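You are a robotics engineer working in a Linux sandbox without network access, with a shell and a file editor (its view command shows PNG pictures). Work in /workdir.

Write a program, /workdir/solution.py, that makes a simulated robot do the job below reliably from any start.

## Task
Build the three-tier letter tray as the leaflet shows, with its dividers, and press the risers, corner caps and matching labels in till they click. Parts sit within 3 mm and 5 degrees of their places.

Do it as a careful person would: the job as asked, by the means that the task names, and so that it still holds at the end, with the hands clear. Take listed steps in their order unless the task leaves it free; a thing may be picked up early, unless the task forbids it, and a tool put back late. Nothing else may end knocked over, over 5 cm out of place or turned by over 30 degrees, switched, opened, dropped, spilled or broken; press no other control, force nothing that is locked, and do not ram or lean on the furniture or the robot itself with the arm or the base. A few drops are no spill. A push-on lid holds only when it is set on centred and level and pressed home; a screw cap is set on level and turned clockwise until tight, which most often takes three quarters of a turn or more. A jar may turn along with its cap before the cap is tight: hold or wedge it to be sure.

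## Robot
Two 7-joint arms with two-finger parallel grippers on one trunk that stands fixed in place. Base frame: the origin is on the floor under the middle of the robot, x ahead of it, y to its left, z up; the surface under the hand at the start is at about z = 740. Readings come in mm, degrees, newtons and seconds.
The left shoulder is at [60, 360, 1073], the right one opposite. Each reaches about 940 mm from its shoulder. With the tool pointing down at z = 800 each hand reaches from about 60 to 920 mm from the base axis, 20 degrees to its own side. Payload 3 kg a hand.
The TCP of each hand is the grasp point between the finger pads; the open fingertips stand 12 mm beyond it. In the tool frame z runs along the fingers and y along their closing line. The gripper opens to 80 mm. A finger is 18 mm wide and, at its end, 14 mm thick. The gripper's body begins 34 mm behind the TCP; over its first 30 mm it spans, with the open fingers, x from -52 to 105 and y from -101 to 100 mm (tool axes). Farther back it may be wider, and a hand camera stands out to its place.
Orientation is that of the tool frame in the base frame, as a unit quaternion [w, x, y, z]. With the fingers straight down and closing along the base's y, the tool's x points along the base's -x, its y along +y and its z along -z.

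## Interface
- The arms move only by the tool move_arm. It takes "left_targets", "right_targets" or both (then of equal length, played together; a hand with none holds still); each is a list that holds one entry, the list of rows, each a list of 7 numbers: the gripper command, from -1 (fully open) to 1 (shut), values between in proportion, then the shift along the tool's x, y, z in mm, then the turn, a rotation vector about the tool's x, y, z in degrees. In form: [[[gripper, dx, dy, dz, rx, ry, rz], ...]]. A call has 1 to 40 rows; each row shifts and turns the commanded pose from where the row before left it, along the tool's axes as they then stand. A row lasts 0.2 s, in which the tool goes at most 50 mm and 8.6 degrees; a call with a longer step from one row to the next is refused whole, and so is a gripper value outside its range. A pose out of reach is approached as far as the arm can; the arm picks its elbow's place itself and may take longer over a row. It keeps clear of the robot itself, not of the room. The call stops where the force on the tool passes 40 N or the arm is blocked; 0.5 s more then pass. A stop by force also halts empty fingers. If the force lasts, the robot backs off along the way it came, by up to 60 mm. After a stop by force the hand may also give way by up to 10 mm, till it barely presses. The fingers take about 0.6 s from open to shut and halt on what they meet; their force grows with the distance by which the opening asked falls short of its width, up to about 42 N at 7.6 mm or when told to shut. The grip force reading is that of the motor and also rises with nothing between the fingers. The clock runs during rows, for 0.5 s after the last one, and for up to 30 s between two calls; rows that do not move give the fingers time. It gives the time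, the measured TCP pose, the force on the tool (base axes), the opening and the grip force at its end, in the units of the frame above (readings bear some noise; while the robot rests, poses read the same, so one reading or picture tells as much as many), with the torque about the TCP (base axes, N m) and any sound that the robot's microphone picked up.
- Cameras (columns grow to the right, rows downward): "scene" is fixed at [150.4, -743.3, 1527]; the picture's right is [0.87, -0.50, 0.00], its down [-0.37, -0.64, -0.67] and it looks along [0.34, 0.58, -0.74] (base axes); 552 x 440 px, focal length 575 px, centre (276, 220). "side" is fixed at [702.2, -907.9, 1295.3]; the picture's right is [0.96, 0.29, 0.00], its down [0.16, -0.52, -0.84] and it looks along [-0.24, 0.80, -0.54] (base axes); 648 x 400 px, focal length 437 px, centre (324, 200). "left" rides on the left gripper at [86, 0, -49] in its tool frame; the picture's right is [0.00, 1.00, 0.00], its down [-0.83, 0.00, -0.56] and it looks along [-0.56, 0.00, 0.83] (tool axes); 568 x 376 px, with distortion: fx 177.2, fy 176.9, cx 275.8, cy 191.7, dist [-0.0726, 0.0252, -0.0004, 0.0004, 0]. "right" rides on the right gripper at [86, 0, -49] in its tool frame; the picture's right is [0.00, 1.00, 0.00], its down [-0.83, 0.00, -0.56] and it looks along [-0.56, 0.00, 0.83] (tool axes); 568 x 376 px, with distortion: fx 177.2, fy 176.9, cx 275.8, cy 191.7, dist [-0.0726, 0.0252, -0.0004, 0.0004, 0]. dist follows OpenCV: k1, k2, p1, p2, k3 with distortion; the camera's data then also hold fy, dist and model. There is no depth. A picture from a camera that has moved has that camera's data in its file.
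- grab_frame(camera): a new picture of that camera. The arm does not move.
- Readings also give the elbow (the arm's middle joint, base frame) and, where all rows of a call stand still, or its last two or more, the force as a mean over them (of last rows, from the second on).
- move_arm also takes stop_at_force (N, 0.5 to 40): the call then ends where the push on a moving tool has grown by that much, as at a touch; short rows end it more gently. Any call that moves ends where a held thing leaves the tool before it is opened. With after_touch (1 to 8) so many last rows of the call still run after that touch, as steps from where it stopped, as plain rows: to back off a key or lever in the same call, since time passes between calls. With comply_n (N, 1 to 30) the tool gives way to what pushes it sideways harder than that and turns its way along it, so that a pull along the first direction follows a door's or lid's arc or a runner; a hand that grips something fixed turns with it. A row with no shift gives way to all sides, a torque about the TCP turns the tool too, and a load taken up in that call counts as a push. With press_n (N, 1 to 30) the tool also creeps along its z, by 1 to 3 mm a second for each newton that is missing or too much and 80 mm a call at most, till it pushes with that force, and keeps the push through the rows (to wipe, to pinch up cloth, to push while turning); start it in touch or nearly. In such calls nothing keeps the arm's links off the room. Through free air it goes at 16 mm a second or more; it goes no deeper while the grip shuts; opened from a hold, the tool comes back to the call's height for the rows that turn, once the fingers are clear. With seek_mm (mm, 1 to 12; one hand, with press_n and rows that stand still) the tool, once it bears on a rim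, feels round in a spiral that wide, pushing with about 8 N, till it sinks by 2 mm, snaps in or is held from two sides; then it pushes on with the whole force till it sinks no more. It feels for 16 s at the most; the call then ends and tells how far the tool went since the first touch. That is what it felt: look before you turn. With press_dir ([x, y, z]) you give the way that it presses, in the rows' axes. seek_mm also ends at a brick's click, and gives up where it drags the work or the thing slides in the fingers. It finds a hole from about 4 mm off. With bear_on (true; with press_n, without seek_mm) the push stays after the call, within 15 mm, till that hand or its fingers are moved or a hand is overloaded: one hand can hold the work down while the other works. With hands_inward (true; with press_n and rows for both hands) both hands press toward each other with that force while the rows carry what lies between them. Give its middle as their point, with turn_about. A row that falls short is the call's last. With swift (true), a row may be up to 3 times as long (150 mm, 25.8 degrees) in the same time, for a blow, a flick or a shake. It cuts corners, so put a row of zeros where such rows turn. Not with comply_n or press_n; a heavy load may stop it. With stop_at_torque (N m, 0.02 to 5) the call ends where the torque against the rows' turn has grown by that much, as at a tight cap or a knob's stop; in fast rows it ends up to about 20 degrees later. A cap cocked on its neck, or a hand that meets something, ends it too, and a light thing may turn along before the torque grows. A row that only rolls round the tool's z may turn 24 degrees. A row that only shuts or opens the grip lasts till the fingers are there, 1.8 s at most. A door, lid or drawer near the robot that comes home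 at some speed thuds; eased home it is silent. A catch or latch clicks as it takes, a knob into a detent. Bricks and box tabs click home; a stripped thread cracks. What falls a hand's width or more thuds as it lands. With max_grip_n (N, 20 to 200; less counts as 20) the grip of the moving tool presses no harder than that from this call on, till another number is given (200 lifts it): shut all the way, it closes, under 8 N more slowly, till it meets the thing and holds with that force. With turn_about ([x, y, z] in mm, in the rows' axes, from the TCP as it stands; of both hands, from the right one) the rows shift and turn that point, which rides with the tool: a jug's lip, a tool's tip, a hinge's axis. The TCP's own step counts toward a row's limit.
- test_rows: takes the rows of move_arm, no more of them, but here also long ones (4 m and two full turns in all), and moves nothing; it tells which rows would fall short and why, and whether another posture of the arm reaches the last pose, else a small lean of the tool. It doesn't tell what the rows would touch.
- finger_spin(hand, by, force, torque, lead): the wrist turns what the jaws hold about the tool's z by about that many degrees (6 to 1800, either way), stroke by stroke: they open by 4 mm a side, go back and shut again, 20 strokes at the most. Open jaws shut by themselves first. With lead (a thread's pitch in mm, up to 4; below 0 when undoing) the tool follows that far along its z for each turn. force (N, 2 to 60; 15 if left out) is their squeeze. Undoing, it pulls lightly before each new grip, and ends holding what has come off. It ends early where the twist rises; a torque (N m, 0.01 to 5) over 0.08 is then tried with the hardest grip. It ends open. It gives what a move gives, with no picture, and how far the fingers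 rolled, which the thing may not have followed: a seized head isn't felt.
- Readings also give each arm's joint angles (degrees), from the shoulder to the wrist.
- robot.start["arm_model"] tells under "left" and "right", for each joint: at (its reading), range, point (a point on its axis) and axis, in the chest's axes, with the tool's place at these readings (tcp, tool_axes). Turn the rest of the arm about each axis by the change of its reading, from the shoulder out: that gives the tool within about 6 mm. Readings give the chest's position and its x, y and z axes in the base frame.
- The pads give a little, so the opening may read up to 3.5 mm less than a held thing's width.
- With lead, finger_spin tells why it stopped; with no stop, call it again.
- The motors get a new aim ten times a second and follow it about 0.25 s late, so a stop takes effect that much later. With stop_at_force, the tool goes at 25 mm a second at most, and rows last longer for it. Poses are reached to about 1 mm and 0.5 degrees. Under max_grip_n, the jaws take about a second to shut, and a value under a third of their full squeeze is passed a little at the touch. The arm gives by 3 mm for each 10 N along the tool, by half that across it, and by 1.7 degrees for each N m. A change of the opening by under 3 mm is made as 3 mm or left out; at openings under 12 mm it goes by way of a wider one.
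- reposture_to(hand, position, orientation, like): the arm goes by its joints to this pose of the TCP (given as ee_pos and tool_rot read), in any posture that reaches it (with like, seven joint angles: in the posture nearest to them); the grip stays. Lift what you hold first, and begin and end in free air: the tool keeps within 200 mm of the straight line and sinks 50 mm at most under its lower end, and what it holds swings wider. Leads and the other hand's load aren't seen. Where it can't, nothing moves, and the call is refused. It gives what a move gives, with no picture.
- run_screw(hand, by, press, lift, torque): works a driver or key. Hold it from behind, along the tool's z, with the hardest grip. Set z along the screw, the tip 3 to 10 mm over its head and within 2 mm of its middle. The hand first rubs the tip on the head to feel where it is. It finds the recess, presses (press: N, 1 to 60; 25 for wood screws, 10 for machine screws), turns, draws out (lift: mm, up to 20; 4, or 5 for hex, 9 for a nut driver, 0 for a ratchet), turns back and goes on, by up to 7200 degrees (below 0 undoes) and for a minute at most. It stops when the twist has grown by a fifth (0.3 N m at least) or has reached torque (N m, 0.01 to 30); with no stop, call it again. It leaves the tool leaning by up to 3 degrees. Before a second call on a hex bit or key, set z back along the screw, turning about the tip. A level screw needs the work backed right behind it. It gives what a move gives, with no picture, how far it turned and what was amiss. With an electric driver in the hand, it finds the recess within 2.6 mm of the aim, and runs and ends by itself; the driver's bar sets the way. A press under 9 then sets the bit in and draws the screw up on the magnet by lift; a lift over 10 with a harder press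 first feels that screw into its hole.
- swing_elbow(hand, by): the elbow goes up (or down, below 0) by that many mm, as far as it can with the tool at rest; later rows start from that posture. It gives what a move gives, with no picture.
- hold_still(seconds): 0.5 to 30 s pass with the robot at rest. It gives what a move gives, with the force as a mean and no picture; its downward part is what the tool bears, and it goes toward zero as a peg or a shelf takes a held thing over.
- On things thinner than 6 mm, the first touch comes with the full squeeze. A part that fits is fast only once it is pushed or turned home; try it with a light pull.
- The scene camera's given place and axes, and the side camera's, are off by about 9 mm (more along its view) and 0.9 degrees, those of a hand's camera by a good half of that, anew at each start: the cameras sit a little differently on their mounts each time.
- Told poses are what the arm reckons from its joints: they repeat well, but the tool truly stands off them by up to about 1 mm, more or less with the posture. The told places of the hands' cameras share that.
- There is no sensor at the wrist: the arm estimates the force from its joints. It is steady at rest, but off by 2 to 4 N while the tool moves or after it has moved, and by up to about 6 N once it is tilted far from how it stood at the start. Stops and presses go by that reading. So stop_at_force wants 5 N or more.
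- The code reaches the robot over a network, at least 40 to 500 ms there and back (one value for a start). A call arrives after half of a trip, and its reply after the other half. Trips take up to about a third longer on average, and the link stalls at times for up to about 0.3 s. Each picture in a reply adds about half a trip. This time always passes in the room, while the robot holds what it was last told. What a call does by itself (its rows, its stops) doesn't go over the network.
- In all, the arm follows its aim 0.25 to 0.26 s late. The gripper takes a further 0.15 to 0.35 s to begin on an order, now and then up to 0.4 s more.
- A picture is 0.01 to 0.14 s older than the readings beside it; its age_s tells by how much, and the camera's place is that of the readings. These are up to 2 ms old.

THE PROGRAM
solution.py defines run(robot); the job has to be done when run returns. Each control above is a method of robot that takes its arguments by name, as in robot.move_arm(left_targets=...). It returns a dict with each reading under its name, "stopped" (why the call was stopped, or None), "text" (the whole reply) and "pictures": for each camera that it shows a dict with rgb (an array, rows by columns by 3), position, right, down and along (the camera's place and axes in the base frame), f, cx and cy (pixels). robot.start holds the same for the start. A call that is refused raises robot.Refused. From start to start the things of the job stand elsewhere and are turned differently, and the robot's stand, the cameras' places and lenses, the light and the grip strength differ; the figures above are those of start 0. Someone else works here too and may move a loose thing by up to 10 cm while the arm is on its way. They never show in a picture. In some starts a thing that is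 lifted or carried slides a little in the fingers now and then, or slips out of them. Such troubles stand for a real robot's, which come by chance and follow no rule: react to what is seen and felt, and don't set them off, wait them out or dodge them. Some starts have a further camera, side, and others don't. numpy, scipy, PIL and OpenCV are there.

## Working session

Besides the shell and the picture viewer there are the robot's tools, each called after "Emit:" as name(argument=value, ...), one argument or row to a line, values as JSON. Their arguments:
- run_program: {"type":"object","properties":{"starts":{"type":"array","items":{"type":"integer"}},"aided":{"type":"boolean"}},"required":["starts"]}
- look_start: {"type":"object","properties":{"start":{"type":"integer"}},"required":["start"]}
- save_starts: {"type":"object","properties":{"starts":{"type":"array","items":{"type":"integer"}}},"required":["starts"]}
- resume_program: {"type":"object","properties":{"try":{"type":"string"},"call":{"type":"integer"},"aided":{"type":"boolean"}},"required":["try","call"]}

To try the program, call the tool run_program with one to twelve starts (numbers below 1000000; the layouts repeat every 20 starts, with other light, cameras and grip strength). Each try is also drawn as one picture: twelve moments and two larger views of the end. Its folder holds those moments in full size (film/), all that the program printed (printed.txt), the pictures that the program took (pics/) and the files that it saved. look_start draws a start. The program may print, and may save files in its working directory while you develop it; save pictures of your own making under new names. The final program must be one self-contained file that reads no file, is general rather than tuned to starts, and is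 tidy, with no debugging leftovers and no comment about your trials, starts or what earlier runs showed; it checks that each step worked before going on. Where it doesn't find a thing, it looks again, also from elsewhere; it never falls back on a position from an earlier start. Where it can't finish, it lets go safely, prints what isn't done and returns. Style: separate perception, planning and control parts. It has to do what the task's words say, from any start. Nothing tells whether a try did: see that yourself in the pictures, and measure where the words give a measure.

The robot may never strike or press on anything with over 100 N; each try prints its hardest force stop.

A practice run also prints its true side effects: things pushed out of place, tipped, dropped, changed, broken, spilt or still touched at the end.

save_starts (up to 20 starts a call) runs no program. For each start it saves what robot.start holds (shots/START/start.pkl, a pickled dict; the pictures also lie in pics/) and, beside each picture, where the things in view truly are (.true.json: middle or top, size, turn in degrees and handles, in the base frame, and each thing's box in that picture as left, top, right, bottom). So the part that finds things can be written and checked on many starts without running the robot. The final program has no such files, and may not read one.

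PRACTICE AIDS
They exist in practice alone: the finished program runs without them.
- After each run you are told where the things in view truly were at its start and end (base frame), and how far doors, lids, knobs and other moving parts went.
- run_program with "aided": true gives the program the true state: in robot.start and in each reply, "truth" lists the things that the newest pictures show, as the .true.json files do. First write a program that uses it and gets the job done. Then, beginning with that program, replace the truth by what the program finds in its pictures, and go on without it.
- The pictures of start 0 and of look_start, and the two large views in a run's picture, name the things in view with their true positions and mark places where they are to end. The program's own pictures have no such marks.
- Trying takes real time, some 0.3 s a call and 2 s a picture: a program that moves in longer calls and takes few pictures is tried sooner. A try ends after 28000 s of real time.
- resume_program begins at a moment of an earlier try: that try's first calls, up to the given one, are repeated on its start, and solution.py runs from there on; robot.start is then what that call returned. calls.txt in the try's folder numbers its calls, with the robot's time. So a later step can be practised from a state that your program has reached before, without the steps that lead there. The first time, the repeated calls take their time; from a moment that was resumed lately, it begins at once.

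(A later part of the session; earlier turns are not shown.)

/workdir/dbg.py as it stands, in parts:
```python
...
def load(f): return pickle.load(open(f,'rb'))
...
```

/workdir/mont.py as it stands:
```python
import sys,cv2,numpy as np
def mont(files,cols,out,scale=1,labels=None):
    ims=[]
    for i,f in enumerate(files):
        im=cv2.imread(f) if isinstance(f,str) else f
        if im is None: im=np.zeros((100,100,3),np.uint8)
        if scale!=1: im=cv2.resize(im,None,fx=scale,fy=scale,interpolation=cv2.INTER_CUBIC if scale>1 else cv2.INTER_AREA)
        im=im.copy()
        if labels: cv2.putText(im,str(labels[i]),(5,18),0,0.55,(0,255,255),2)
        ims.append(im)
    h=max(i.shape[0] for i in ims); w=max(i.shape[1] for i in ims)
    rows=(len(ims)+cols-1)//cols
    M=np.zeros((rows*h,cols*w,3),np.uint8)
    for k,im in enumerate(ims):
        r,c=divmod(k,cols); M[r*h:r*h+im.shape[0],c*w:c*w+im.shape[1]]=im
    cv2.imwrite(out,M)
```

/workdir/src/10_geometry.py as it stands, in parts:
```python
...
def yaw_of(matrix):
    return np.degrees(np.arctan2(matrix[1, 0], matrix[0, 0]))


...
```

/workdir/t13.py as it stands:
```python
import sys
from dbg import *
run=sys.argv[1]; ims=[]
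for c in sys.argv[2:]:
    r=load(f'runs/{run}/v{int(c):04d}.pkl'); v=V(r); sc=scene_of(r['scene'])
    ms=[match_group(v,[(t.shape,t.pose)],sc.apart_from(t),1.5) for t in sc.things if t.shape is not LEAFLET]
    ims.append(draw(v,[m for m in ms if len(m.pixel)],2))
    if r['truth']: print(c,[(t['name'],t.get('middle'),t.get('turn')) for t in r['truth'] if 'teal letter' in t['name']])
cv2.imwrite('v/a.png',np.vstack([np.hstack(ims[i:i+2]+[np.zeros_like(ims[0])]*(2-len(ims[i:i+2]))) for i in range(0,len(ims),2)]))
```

```bash
cd /workdir; python - <<'EOF'
from dbg import *
import glob
for s in (7,9,10,11,12,13,14,15,16,17):
    st=load(sorted(glob.glob(f'runs/019_start{s}/state*.pkl'))[0])
    print(s,len(st['things']),[(n[:2],*l[:2,3].round().astype(int).tolist(),int(yaw_of(l))) for n,k,l,p,row in st['things'] if p is None and n!='rack'])
EOF
python t13.py 019_start10 203 214 >/dev/null; cp v/a.png v/b.png;  python t13.py 019_start11 177 198 >/dev/null; python -c "
import cv2,numpy as np; cv2.imwrite('v/a.png',cv2.resize(np.vstack([cv2.imread('v/b.png'),cv2.imread('v/a.png')]),None,fx=.75,fy=.75,interpolation=cv2.INTER_AREA))"
```

```text
7 23 [('cr', 481, -443, 91), ('or', 582, 364, 68), ('te', 490, -38, -91), ('le', 670, -60, 9)]
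9 23 [('cr', 470, -430, -1), ('or', 452, 378, 119), ('te', 493, -29, -89), ('le', 685, 82, 4), ('ca', 574, -152, 0)]
10 23 [('or', 581, 413, -109), ('cr', 432, -445, -7), ('te', 524, 17, -81), ('le', 690, -68, -5), ('ca', 506, 254, 0), ('ca', 604, -216, 0)]
11 23 [('or', 444, 440, -103), ('cr', 424, -370, -68), ('te', 470, 24, -82), ('le', 684, 71, 5), ('ca', 634, -216, 0)]
12 23 [('or', 535, 450, -140), ('cr', 432, -366, -15), ('te', 466, 17, -94), ('le', 696, -111, 0), ('ca', 484, 256, 0)]
13 23 [('or', 441, 452, 103), ('cr', 472, -453, -140), ('te', 494, 14, -92), ('le', 676, 67, 7), ('ca', 526, 258, 0), ('ca', 526, -266, 0), ('ca', 630, -212, 0)]
14 23 [('or', 468, 377, 152), ('cr', 457, -429, 78), ('te', 459, -26, -97), ('le', 698, -4, -13), ('ca', 608, -152, 0)]
15 23 [('cr', 446, -380, -86), ('te', 495, 20, -89), ('or', 395, 459, 49), ('le', 715, 156, -19), ('ca', 522, 146, 0), ('ca', 554, -220, 0), ('ca', 398, -238, 0)]
16 23 [('cr', 439, -413, 16), ('or', 495, 462, 116), ('te', 484, 20, -85), ('le', 694, 101, -8), ('ca', 630, -222, 0), ('ca', 444, -226, 0)]
17 23 [('cr', 473, -452, 97), ('or', 457, 443, 152), ('te', 476, 21, 100), ('le', 697, 28, 3), ('ca', 432, -276, 0), ('ca', 634, -158, 0)]
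```

View /workdir/v/a.png

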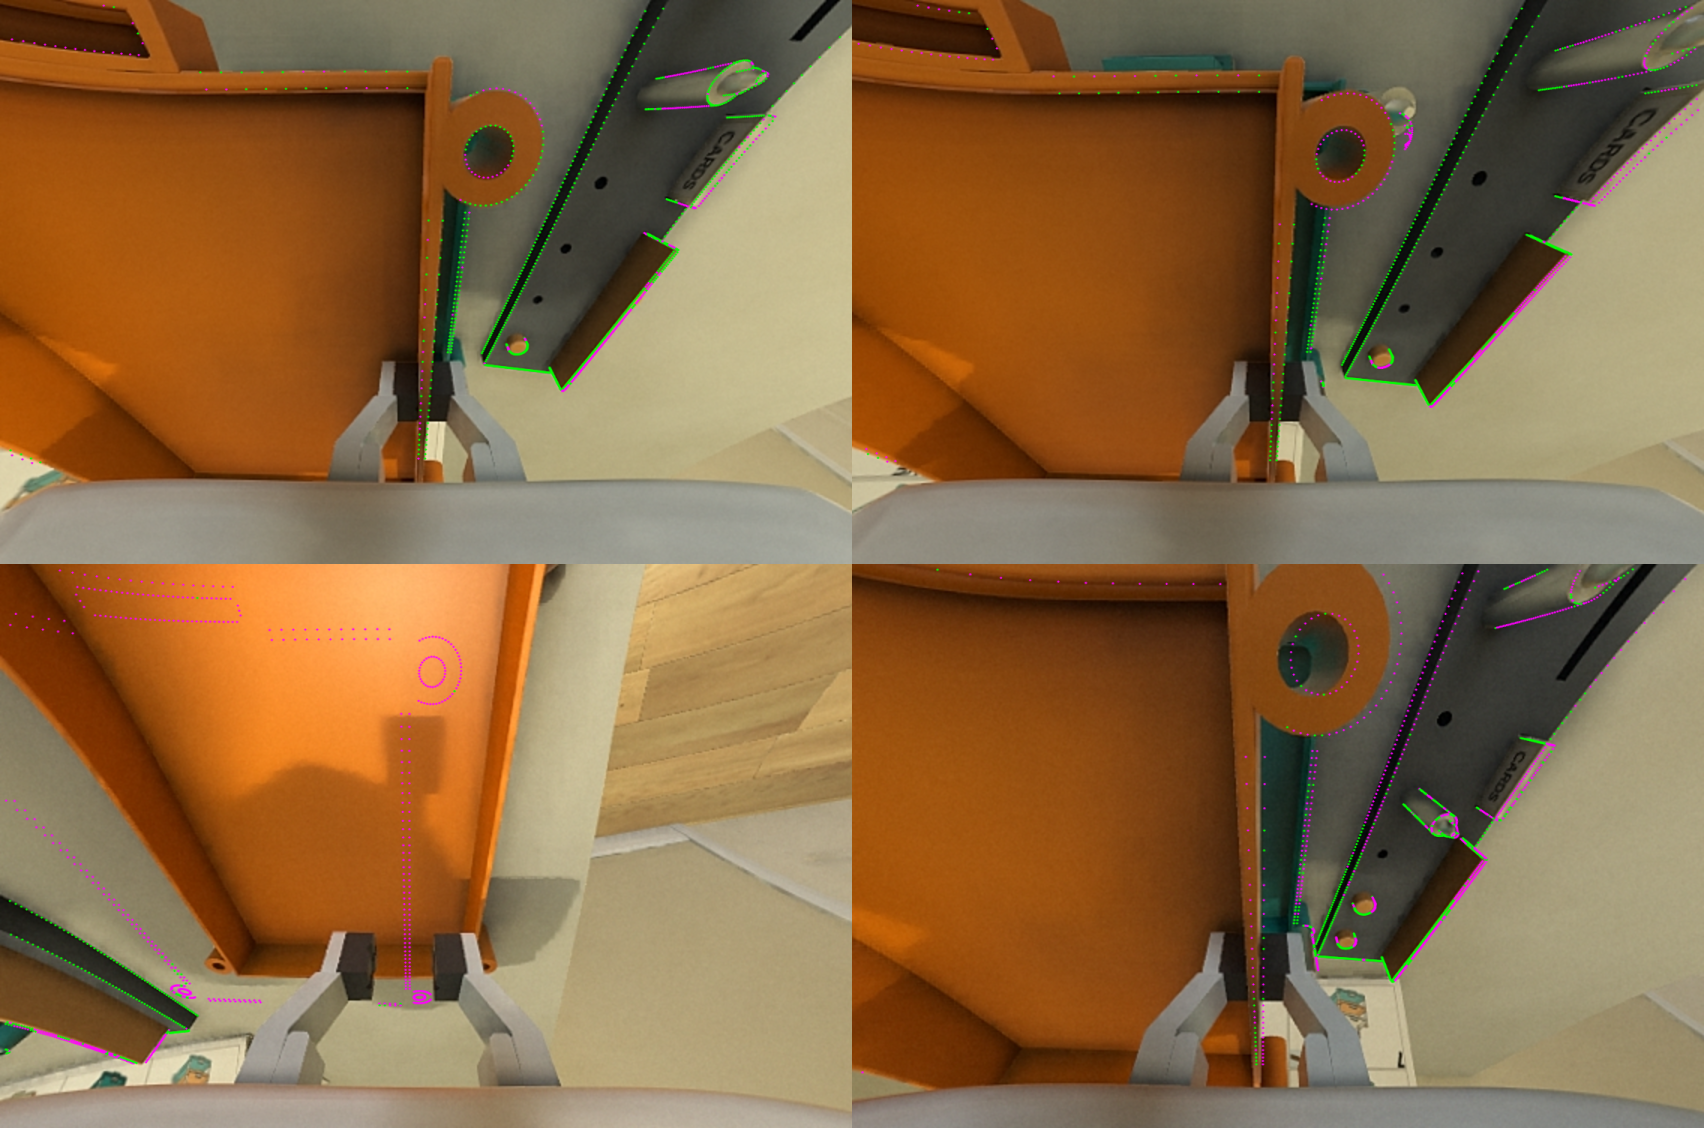

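```bash
cd /workdir && wc -l src/*.py dev/*.py && cat src/00_head.py src/10_geometry.py
```

```text
   24 src/00_head.py
  366 src/10_geometry.py
  299 src/20_vision.py
  281 src/30_scene.py
  164 src/40_planning.py
   83 src/50_control.py
  202 src/60_job.py
   25 dev/e1.py
   33 dev/e2.py
   27 dev/e3.py
   29 dev/e4.py
   29 dev/e5.py
   40 dev/e6.py
   17 dev/e7.py
   77 dev/hook.py
   56 dev/lib0.py
  102 dev/lib1.py
   17 dev/s1.py
   20 dev/s2.py
   21 dev/stats.py
 1912 total
"""Build the three-tier letter tray in the order of its leaflet.

Lengths are in mm, angles in degrees, forces in newtons. A pose is a 4x4 matrix.

  geometry    poses, and the shapes of the parts and of the hand
  perception  finds the parts in the hand cameras' pictures and fits their edges
  planning    chooses grasps and routes that keep the hand clear of everything
  control     moves the arms and feels for contact
  job         the leaflet's steps, each checked before the next
"""
import collections
import functools
import itertools

import cv2
import numpy as np
from scipy.ndimage import maximum_filter
from scipy.optimize import minimize
from scipy.spatial.transform import Rotation



class Trouble(Exception):
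    """A step did not go as it should have."""

# ======================================================================== geometry

UP = np.array([0.0, 0.0, 1.0])
TABLE_Z = 740.0


def pose(xyz=(0, 0, 0), yaw=0.0):
    return twist([*xyz, 0, 0, yaw])


def twist(vector):
    """The pose with this shift (first three) and rotation vector (last three)."""
    matrix = np.eye(4)
    matrix[:3, :3] = Rotation.from_rotvec(np.asarray(vector[3:6], float), degrees=True).as_matrix()
    matrix[:3, 3] = vector[:3]
    return matrix


def untwist(matrix):
    return np.r_[matrix[:3, 3], Rotation.from_matrix(matrix[:3, :3]).as_rotvec(degrees=True)]


def inv(matrix):
    result = np.eye(4)
    result[:3, :3] = matrix[:3, :3].T
    result[:3, 3] = -matrix[:3, :3].T @ matrix[:3, 3]
    return result


def apply(matrix, points):
    return np.asarray(points, float) @ matrix[:3, :3].T + matrix[:3, 3]


def shifted(matrix, offset):
    return pose(offset) @ matrix


def raised(matrix, height):
    return shifted(matrix, height * UP)


def nudged(matrix, vector):
    """Shift a pose and turn it about its own origin, both in the outer axes."""
    result = matrix.copy()
    result[:3, :3] = twist(vector)[:3, :3] @ matrix[:3, :3]
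    result[:3, 3] += vector[:3]
    return result


def difference(a, b):
    """The vector that nudges pose b onto pose a."""
    turn = Rotation.from_matrix(a[:3, :3] @ b[:3, :3].T).as_rotvec(degrees=True)
    return np.r_[a[:3, 3] - b[:3, 3], turn]


def wrap(angle):
    return (angle + 180.0) % 360.0 - 180.0


def yaw_of(matrix):
    return np.degrees(np.arctan2(matrix[1, 0], matrix[0, 0]))


def tilt_of(matrix):
    return np.degrees(np.arccos(np.clip(matrix[2, 2], -1, 1)))


def levelled(matrix, z):
    return pose((*matrix[:2, 3], z), yaw_of(matrix))


def tool_pose(xyz, yaw=0.0, pitch=0.0, roll=0.0):
    """A tool that points down. At yaw 0 its camera is on the robot's side; pitch raises the camera."""
    matrix = pose(xyz)
    matrix[:3, :3] = Rotation.from_euler("ZXY", [yaw, roll, pitch], degrees=True).as_matrix() * (-1, 1, -1)
    return matrix


def tool_angles(tool):
    """The yaw, pitch and roll that tool_pose takes."""
    return Rotation.from_matrix(tool[:3, :3] * (-1, 1, -1)).as_euler("ZXY", degrees=True)[[0, 2, 1]]


def norm(vectors):
    return np.linalg.norm(vectors, axis=-1)


class Edges:
    """Sample points on edges, with their tangents.

    dark points to the side known to be darker (or is zero), twin leads to a close parallel
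    edge (or is zero), and weight says how far the edge is to be trusted.
    """

    FIELDS = ("point", "tangent", "dark", "twin", "weight")

    def __init__(self, point, tangent, dark=(0, 0, 0), twin=(0, 0, 0), weight=1.0):
        self.point = np.asarray(point, float).reshape(-1, 3)
        self.tangent, self.dark, self.twin = (
            np.broadcast_to(np.asarray(v, float), self.point.shape) for v in (tangent, dark, twin))
        self.weight = np.broadcast_to(np.asarray(weight, float), len(self.point))

    @staticmethod
    def join(parts):
        return Edges(*(np.concatenate([getattr(p, name) for p in parts]) for name in Edges.FIELDS))

    @staticmethod
    def line(a, b, step=1.5, **kind):
        a, b = np.array(a, float), np.array(b, float)
        count = max(2, int(norm(b - a) / step))
        return Edges(a + (b - a) * ((np.arange(count) + 0.5) / count)[:, None], (b - a) / count, **kind)

    @staticmethod
    def ring(centre, radius, span=(0, 360), hole=False, step=1.0, **kind):
        arc = np.radians(span[1] - span[0])
        count = max(2, int(np.ceil(arc * radius / step)))
        angle = np.radians(span[0]) + arc * (np.arange(count) + 0.5) / count
        out = np.c_[np.cos(angle), np.sin(angle), np.zeros(count)]
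        return Edges(np.array(centre) + radius * out, np.cross(UP, out) * arc * radius / count,
                     dark=-out * hole, **kind)

    def moved(self, matrix):
        turn = matrix[:3, :3].T
        return Edges(apply(matrix, self.point), self.tangent @ turn, self.dark @ turn,
                     self.twin @ turn, self.weight)

    def only(self, keep):
        return Edges(*(getattr(self, name)[keep] for name in Edges.FIELDS))


class Shape:
    """A rigid thing made of boxes and upright cones, with the edges that show in a picture."""

    def __init__(self, boxes=(), cones=(), edges=()):
        self.boxes = np.sort(np.array(boxes, float).reshape(-1, 3, 2), axis=2)   # per axis: from, to
        self.cones = np.array(cones, float).reshape(-1, 6)                        # x, y, z0, z1, r0, r1
        self.edges = Edges.join(edges) if edges else None
        self.skin = self._skin()
        self.low, self.high = self.skin.min(0), self.skin.max(0)

    def _skin(self, step=5.0):
        """Points spread over the surface, for the clearance checks."""
        points = []
        for box in self.boxes:
            axes = [np.linspace(lo, hi, 2 + int((hi - lo) / step)) for lo, hi in box]
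            grid = np.stack(np.meshgrid(*axes, indexing="ij"), -1).reshape(-1, 3)
            on_face = (grid[:, :, None] == box).any(2)
            on_grid = (np.round(grid / step) % 3 == 0).any(1)
            points.append(grid[(on_face.sum(1) >= 2) | (on_face.any(1) & on_grid)])
        for x, y, z0, z1, r0, r1 in self.cones:
            for share in np.linspace(0, 1, 2 + int((z1 - z0) / step)):
                radius = r0 + share * (r1 - r0)
                points.append(Edges.ring((x, y, z0 + share * (z1 - z0)), radius, step=step).point)
        return np.vstack(points)

    def edges_from(self, eye):
        return self.edges

    def hides(self, eye, points, margin):
        """Which points this shape, grown by margin, hides from the eye."""
        way = points - eye
        hidden = np.zeros(len(points), bool)
        with np.errstate(all="ignore"):
            for box in self.boxes:
                t0, t1 = (box[:, 0] - margin - eye) / way, (box[:, 1] + margin - eye) / way
                enter, leave = np.minimum(t0, t1).max(1), np.maximum(t0, t1).min(1)
                hidden |= (enter < leave) & (enter < 1) & (leave > 0)
            for x, y, z0, z1, r0, r1 in self.cones:
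                offset, radius = eye[:2] - (x, y), min(r0, r1) + margin
                a, b = (way[:, :2] ** 2).sum(1), way[:, :2] @ offset
                root = np.sqrt(b * b - a * (offset @ offset - radius ** 2))
                t0, t1 = (z0 - margin - eye[2]) / way[:, 2], (z1 + margin - eye[2]) / way[:, 2]
                enter = np.maximum((-b - root) / a, np.minimum(t0, t1))
                leave = np.minimum((-b + root) / a, np.maximum(t0, t1))
                hidden |= (enter < leave) & (enter < 1) & (leave > 0)
        return hidden

    def distance(self, points):
        """How far the nearest of the points is from this shape; below zero if it is inside."""
        nearest = np.inf
        if len(points):
            for box in self.boxes:
                gap = np.maximum(box[:, 0] - points, points - box[:, 1])
                nearest = min(nearest, (norm(np.maximum(gap, 0)) + np.minimum(gap.max(1), 0)).min())
            for x, y, z0, z1, r0, r1 in self.cones:
                gap = np.c_[norm(points[:, :2] - (x, y)) - max(r0, r1),
                            np.maximum(z0 - points[:, 2], points[:, 2] - z1)]
                nearest = min(nearest, (norm(np.maximum(gap, 0)) + np.minimum(gap.max(1), 0)).min())
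        return nearest


class Turned(Shape):
    """A part that is round about its z axis. Its profile lists (z, radius) from the bottom up."""

    def __init__(self, *profile):
        super().__init__(cones=[(0, 0, z0, z1, r0, r1) for (z0, r0), (z1, r1) in zip(profile, profile[1:]) if z1 > z0])
        self.profile = np.array([(profile[0][0], 0), *profile, (profile[-1][0], 0)], float)

    def edges_from(self, eye):
        """Its outline as seen from this point, and its sharp rims."""
        (z, r), (dz, dr) = self.profile.T, np.diff(self.profile, axis=0).T
        toward = np.degrees(np.arctan2(eye[1], eye[0]))
        limit = (dz * r[:-1] + dr * (eye[2] - z[:-1])) / (dz * norm(eye[:2]) + 1e-9)
        facing = np.degrees(np.arccos(np.clip(limit, -1, 1)))        # how far round each face is seen
        bends = np.diff(np.degrees(np.arctan2(dz, dr)))
        parts = []
        for k, side in itertools.product(range(len(dz)), (-1, 1)):
            if 0 < facing[k] < 180:
                out = pose(yaw=toward + side * facing[k])[:3, 0]
                parts.append(Edges.line(r[k] * out + z[k] * UP, r[k + 1] * out + z[k + 1] * UP, 1.0, weight=0.7))
            if k and bends[k - 1] > 0:
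                least, most = sorted(facing[k - 1:k + 1])
                span = toward + side * np.array([least * (bends[k - 1] < 60), most])
                if abs(span[1] - span[0]) > 3:
                    parts.append(Edges.ring(z[k] * UP, r[k], sorted(span), step=0.7))
        return Edges.join(parts)


def outline(xs, ys, z, inside_dark=False, trim=1.0, step=1.5, **kind):
    """The four edges of a level rectangle."""
    edges = []
    for sign, x, y in zip((1, -1), xs, ys):
        edges.append(Edges.line((x, ys[0] + trim, z), (x, ys[1] - trim, z), min(step, 1.0),
                                dark=(sign * inside_dark, 0, 0), **kind))
        edges.append(Edges.line((xs[0] + trim, y, z), (xs[1] - trim, y, z), step,
                                dark=(0, sign * inside_dark, 0), **kind))
    return edges


def strip(a, b, across, **kind):
    """Both edges of a narrow face whose middle runs from a to b."""
    half = np.array(across, float) / 2
    return [Edges.line(a + s * half, b + s * half, twin=-2 * s * half, **kind) for s in (-1, 1)]


# A tray's origin is under the middle of its floor, and its label pocket is at -y.
TRAY_HEIGHT, TRAY_FLOOR, TEAL_FEET = 30.0, 2.5, 2.0
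WALL_X, WALL_Y, WALL = 79.6, 109.3, 2.7
CORNERS = [(-88.0, -98.0), (88.0, -98.0), (-88.0, 98.0), (88.0, 98.0)]
POCKET_Y, POCKET_TOP, POCKET_FLOOR = -115.6, 13.8, 6.0
SLOT_YS, RIB_TOP = (-30.0, 39.8), 27.0
PIN = 8.0
RISER_BODY, RISER_TOP = 42.6, 53.6
CAP_HEAD = 12.0
LABEL_SIZE, DIVIDER_SIZE = (48.0, 5.0, 28.0), (155.0, 3.0, 38.0)
RACK_SIZE, RACK_ROW, RACK_DEPTH = (330.0, 90.0, 14.0), 27.0, 8.0
RACK_HOLES, RACK_LABELS, RACK_DIVIDER = (-125.0, -75.0, -25.0, 25.0, 75.0, 125.0), (-128.0, -49.0), 78.0
LEAFLET_SIZE, LEAFLET_LEAN = (425.0, 300.0), 30.0


def tray_shape(ribbed=False):
    top, half = TRAY_HEIGHT, WALL / 2
    width, length = WALL_X + half, WALL_Y + half
    boxes = [[(-width, width), (-length, length), (0, TRAY_FLOOR)],
             [(-width, width), (WALL_Y - half, length), (0, top)],
             [(-width, width), (-length - 1, half - WALL_Y), (0, POCKET_TOP)],
             [(-29, 29), (-122, -length), (0, POCKET_TOP)]]
    edges = outline((-24.4, 24.4), (POCKET_Y - 2.8, POCKET_Y + 2.8), POCKET_TOP, inside_dark=True)
    edges += strip((-76, WALL_Y, top), (76, WALL_Y, top), (0, WALL, 0), step=4, weight=0.4)
    edges.append(Edges.line((-26, -121.1, POCKET_TOP), (26, -121.1, POCKET_TOP), 3, weight=0.4))
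    for s in (-1, 1):
        edges += strip((s * 31, -WALL_Y, POCKET_TOP), (s * 76, -WALL_Y, POCKET_TOP), (0, WALL, 0), step=4, weight=0.4)
        boxes.append([(s * (WALL_X - half), s * width), (-length, length), (0, top)])
        edges += strip((s * WALL_X, -88, top), (s * WALL_X, 88, top), (WALL, 0, 0), step=4, weight=0.4)
        for y, side in itertools.product(SLOT_YS * ribbed, (-1, 1)):
            boxes.append([(s * 72.3, s * WALL_X), (y + side * 2.1, y + side * 4.65), (0, RIB_TOP)])
    for x, y in CORNERS:
        outward = 0 if x > 0 else 180
        edges.append(Edges.ring((x, y, top), 4.05, hole=True, step=0.8))
        edges.append(Edges.ring((x, y, top), 9.0, (outward - 120, outward + 120)))
    return Shape(boxes, [(x, y, 0, top, 9, 9) for x, y in CORNERS], edges)


def plate_shape(size):
    """A label or divider standing on its lower edge, with its length along x."""
    x, y, top = size[0] / 2, size[1] / 2, size[2]
    edges = []
    for z in (0, top):
        edges += strip((1 - x, 0, z), (x - 1, 0, z), (0, 2 * y, 0))
        edges += [Edges.line((s * x, 0.5 - y, z), (s * x, y - 0.5, z), step=0.5) for s in (-1, 1)]
    for s in (-1, 1):
        edges += strip((s * x, 0, 1), (s * x, 0, top - 1), (0, 2 * y, 0), step=1.0)
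    return Shape([[(-x, x), (-y, y), (0, top)]], edges=edges)


def rack_shape():
    """The dark block that the small parts stand in; its origin is in the middle of its top."""
    x, y = RACK_SIZE[0] / 2, RACK_SIZE[1] / 2
    edges = outline((-x, x), (-y, y), 0, step=3) + outline((-x, x), (-y, y), -RACK_SIZE[2], True, step=3, weight=0.5)
    return Shape([[(-x, x), (-y, y), (-RACK_SIZE[2], 0)]], edges=edges)


def leaflet_shape():
    """The board on its stand, with z up the board from the middle of its lower edge and x into it."""
    y, top = LEAFLET_SIZE[0] / 2, LEAFLET_SIZE[1]
    edges = [Edges.line((0, -y, 1), (0, y, 1), 5, dark=(0, 0, -1))]
    edges += [Edges.line((0, s * y, 0), (0, s * y, top), 5, dark=(0, s, 0)) for s in (-1, 1)]
    return Shape([[(0, 40), (-y, y), (0, top)]], edges=edges)


# The hand, in the tool's frame.
PAD_X, PAD_TOP, PAD_TIP, PAD_THICKNESS, FINGER_TIP = 9.64, -4.5, 9.7, 9.2, 12.0
PALM = Shape([[(-24, 24), (-101, 101), (-112, -34)]])
HAND = Shape([PALM.boxes[0], [(-52, -24), (-17, 17), (-81, -42)], [(66, 113), (-22, 22), (-85, -36)],
              [(24, 75), (-6, 6), (-98, -64)], [(0, 68), (0, 90), (-160, -110)]], [(0, 0, -300, -108, 46, 46)])
WRIST = Shape([[(-50, 150), (-90, 90), (-290, -150)]])      # with x toward the shoulder


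@functools.lru_cache(maxsize=None)
def fingers(opening):
    """Both fingers at this opening. Their edges are those of the pads."""
    boxes, edges = [], []
    for s in (-1, 1):
        for x, (y0, y1), zs in ((9.6, (0, 14.5), (-6, FINGER_TIP)), (10, (8, 20), (-13, -6)),
                                (11, (12, 26), (-22, -13)), (12, (10, 26.5), (-34, -22))):
            boxes.append([(-x, x), (s * (opening / 2 + y0), s * (opening / 2 + y1)), zs])
        inner, outer = s * (opening / 2 + 1.5), s * (opening / 2 + PAD_THICKNESS)
        edges += [Edges.line((PAD_X, inner, PAD_TIP), (PAD_X, outer - s, PAD_TIP), 0.7, dark=(0, 0, -1)),
                  Edges.line((-PAD_X, inner, PAD_TOP), (-PAD_X, outer - s, PAD_TOP), 0.7, dark=(1, 0, 0)),
                  Edges.line((PAD_X, outer, PAD_TOP + 1), (PAD_X, outer, PAD_TIP - 1), 1.0, dark=(0, -s, 0)),
                  Edges.line((PAD_X - 2, outer, PAD_TOP), (1 - PAD_X, outer, PAD_TOP), 1.5, dark=(0, -s, 0))]
    return Shape(boxes, edges=edges)


TRAY, RIBBED_TRAY = tray_shape(), tray_shape(ribbed=True)
RACK, LEAFLET = rack_shape(), leaflet_shape()
# A riser's or a cap's origin is in the middle of the shoulder over its lower pin.
LOWER_PIN = [(-PIN, 2.8), (2 - PIN, 3.9), (0, 3.9)]
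RISER = Turned(*LOWER_PIN, (0, 7), (RISER_BODY, 7), (RISER_BODY, 3.7), (RISER_TOP - 5, 3.7), (RISER_TOP, 1.5))
CAP = Turned(*LOWER_PIN, (0, 9), (CAP_HEAD - 3, 9), (CAP_HEAD - 0.9, 8.1), (CAP_HEAD, 5.9))
LABEL, DIVIDER = plate_shape(LABEL_SIZE), plate_shape(DIVIDER_SIZE)


def resting(shape, xy, floor, yaw, tilt):
    """The pose of a shape that is turned by yaw, tipped toward its x by tilt, and touches the height floor."""
    where = pose((*xy, 0), yaw) @ twist([0, 0, 0, 0, tilt, 0])
    return raised(where, floor - apply(where, shape.skin)[:, 2].min())


class Thing:
    """Something on the table. Its pose is kept relative to whatever it stands in."""

    def __init__(self, name, shape, local, parent=None):
        self.name, self.shape, self.local, self.parent = name, shape, local, parent

    @property
    def pose(self):
        return self.local if self.parent is None else self.parent.pose @ self.local

    @pose.setter
    def pose(self, value):
        self.local = value if self.parent is None else inv(self.parent.pose) @ value

    def attach(self, parent, local=None):
        world = self.pose
        self.parent = parent
        if local is None:
            self.pose = world
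        else:
            self.local = local

    @property
    def root(self):
        return self if self.parent is None else self.parent.root
```

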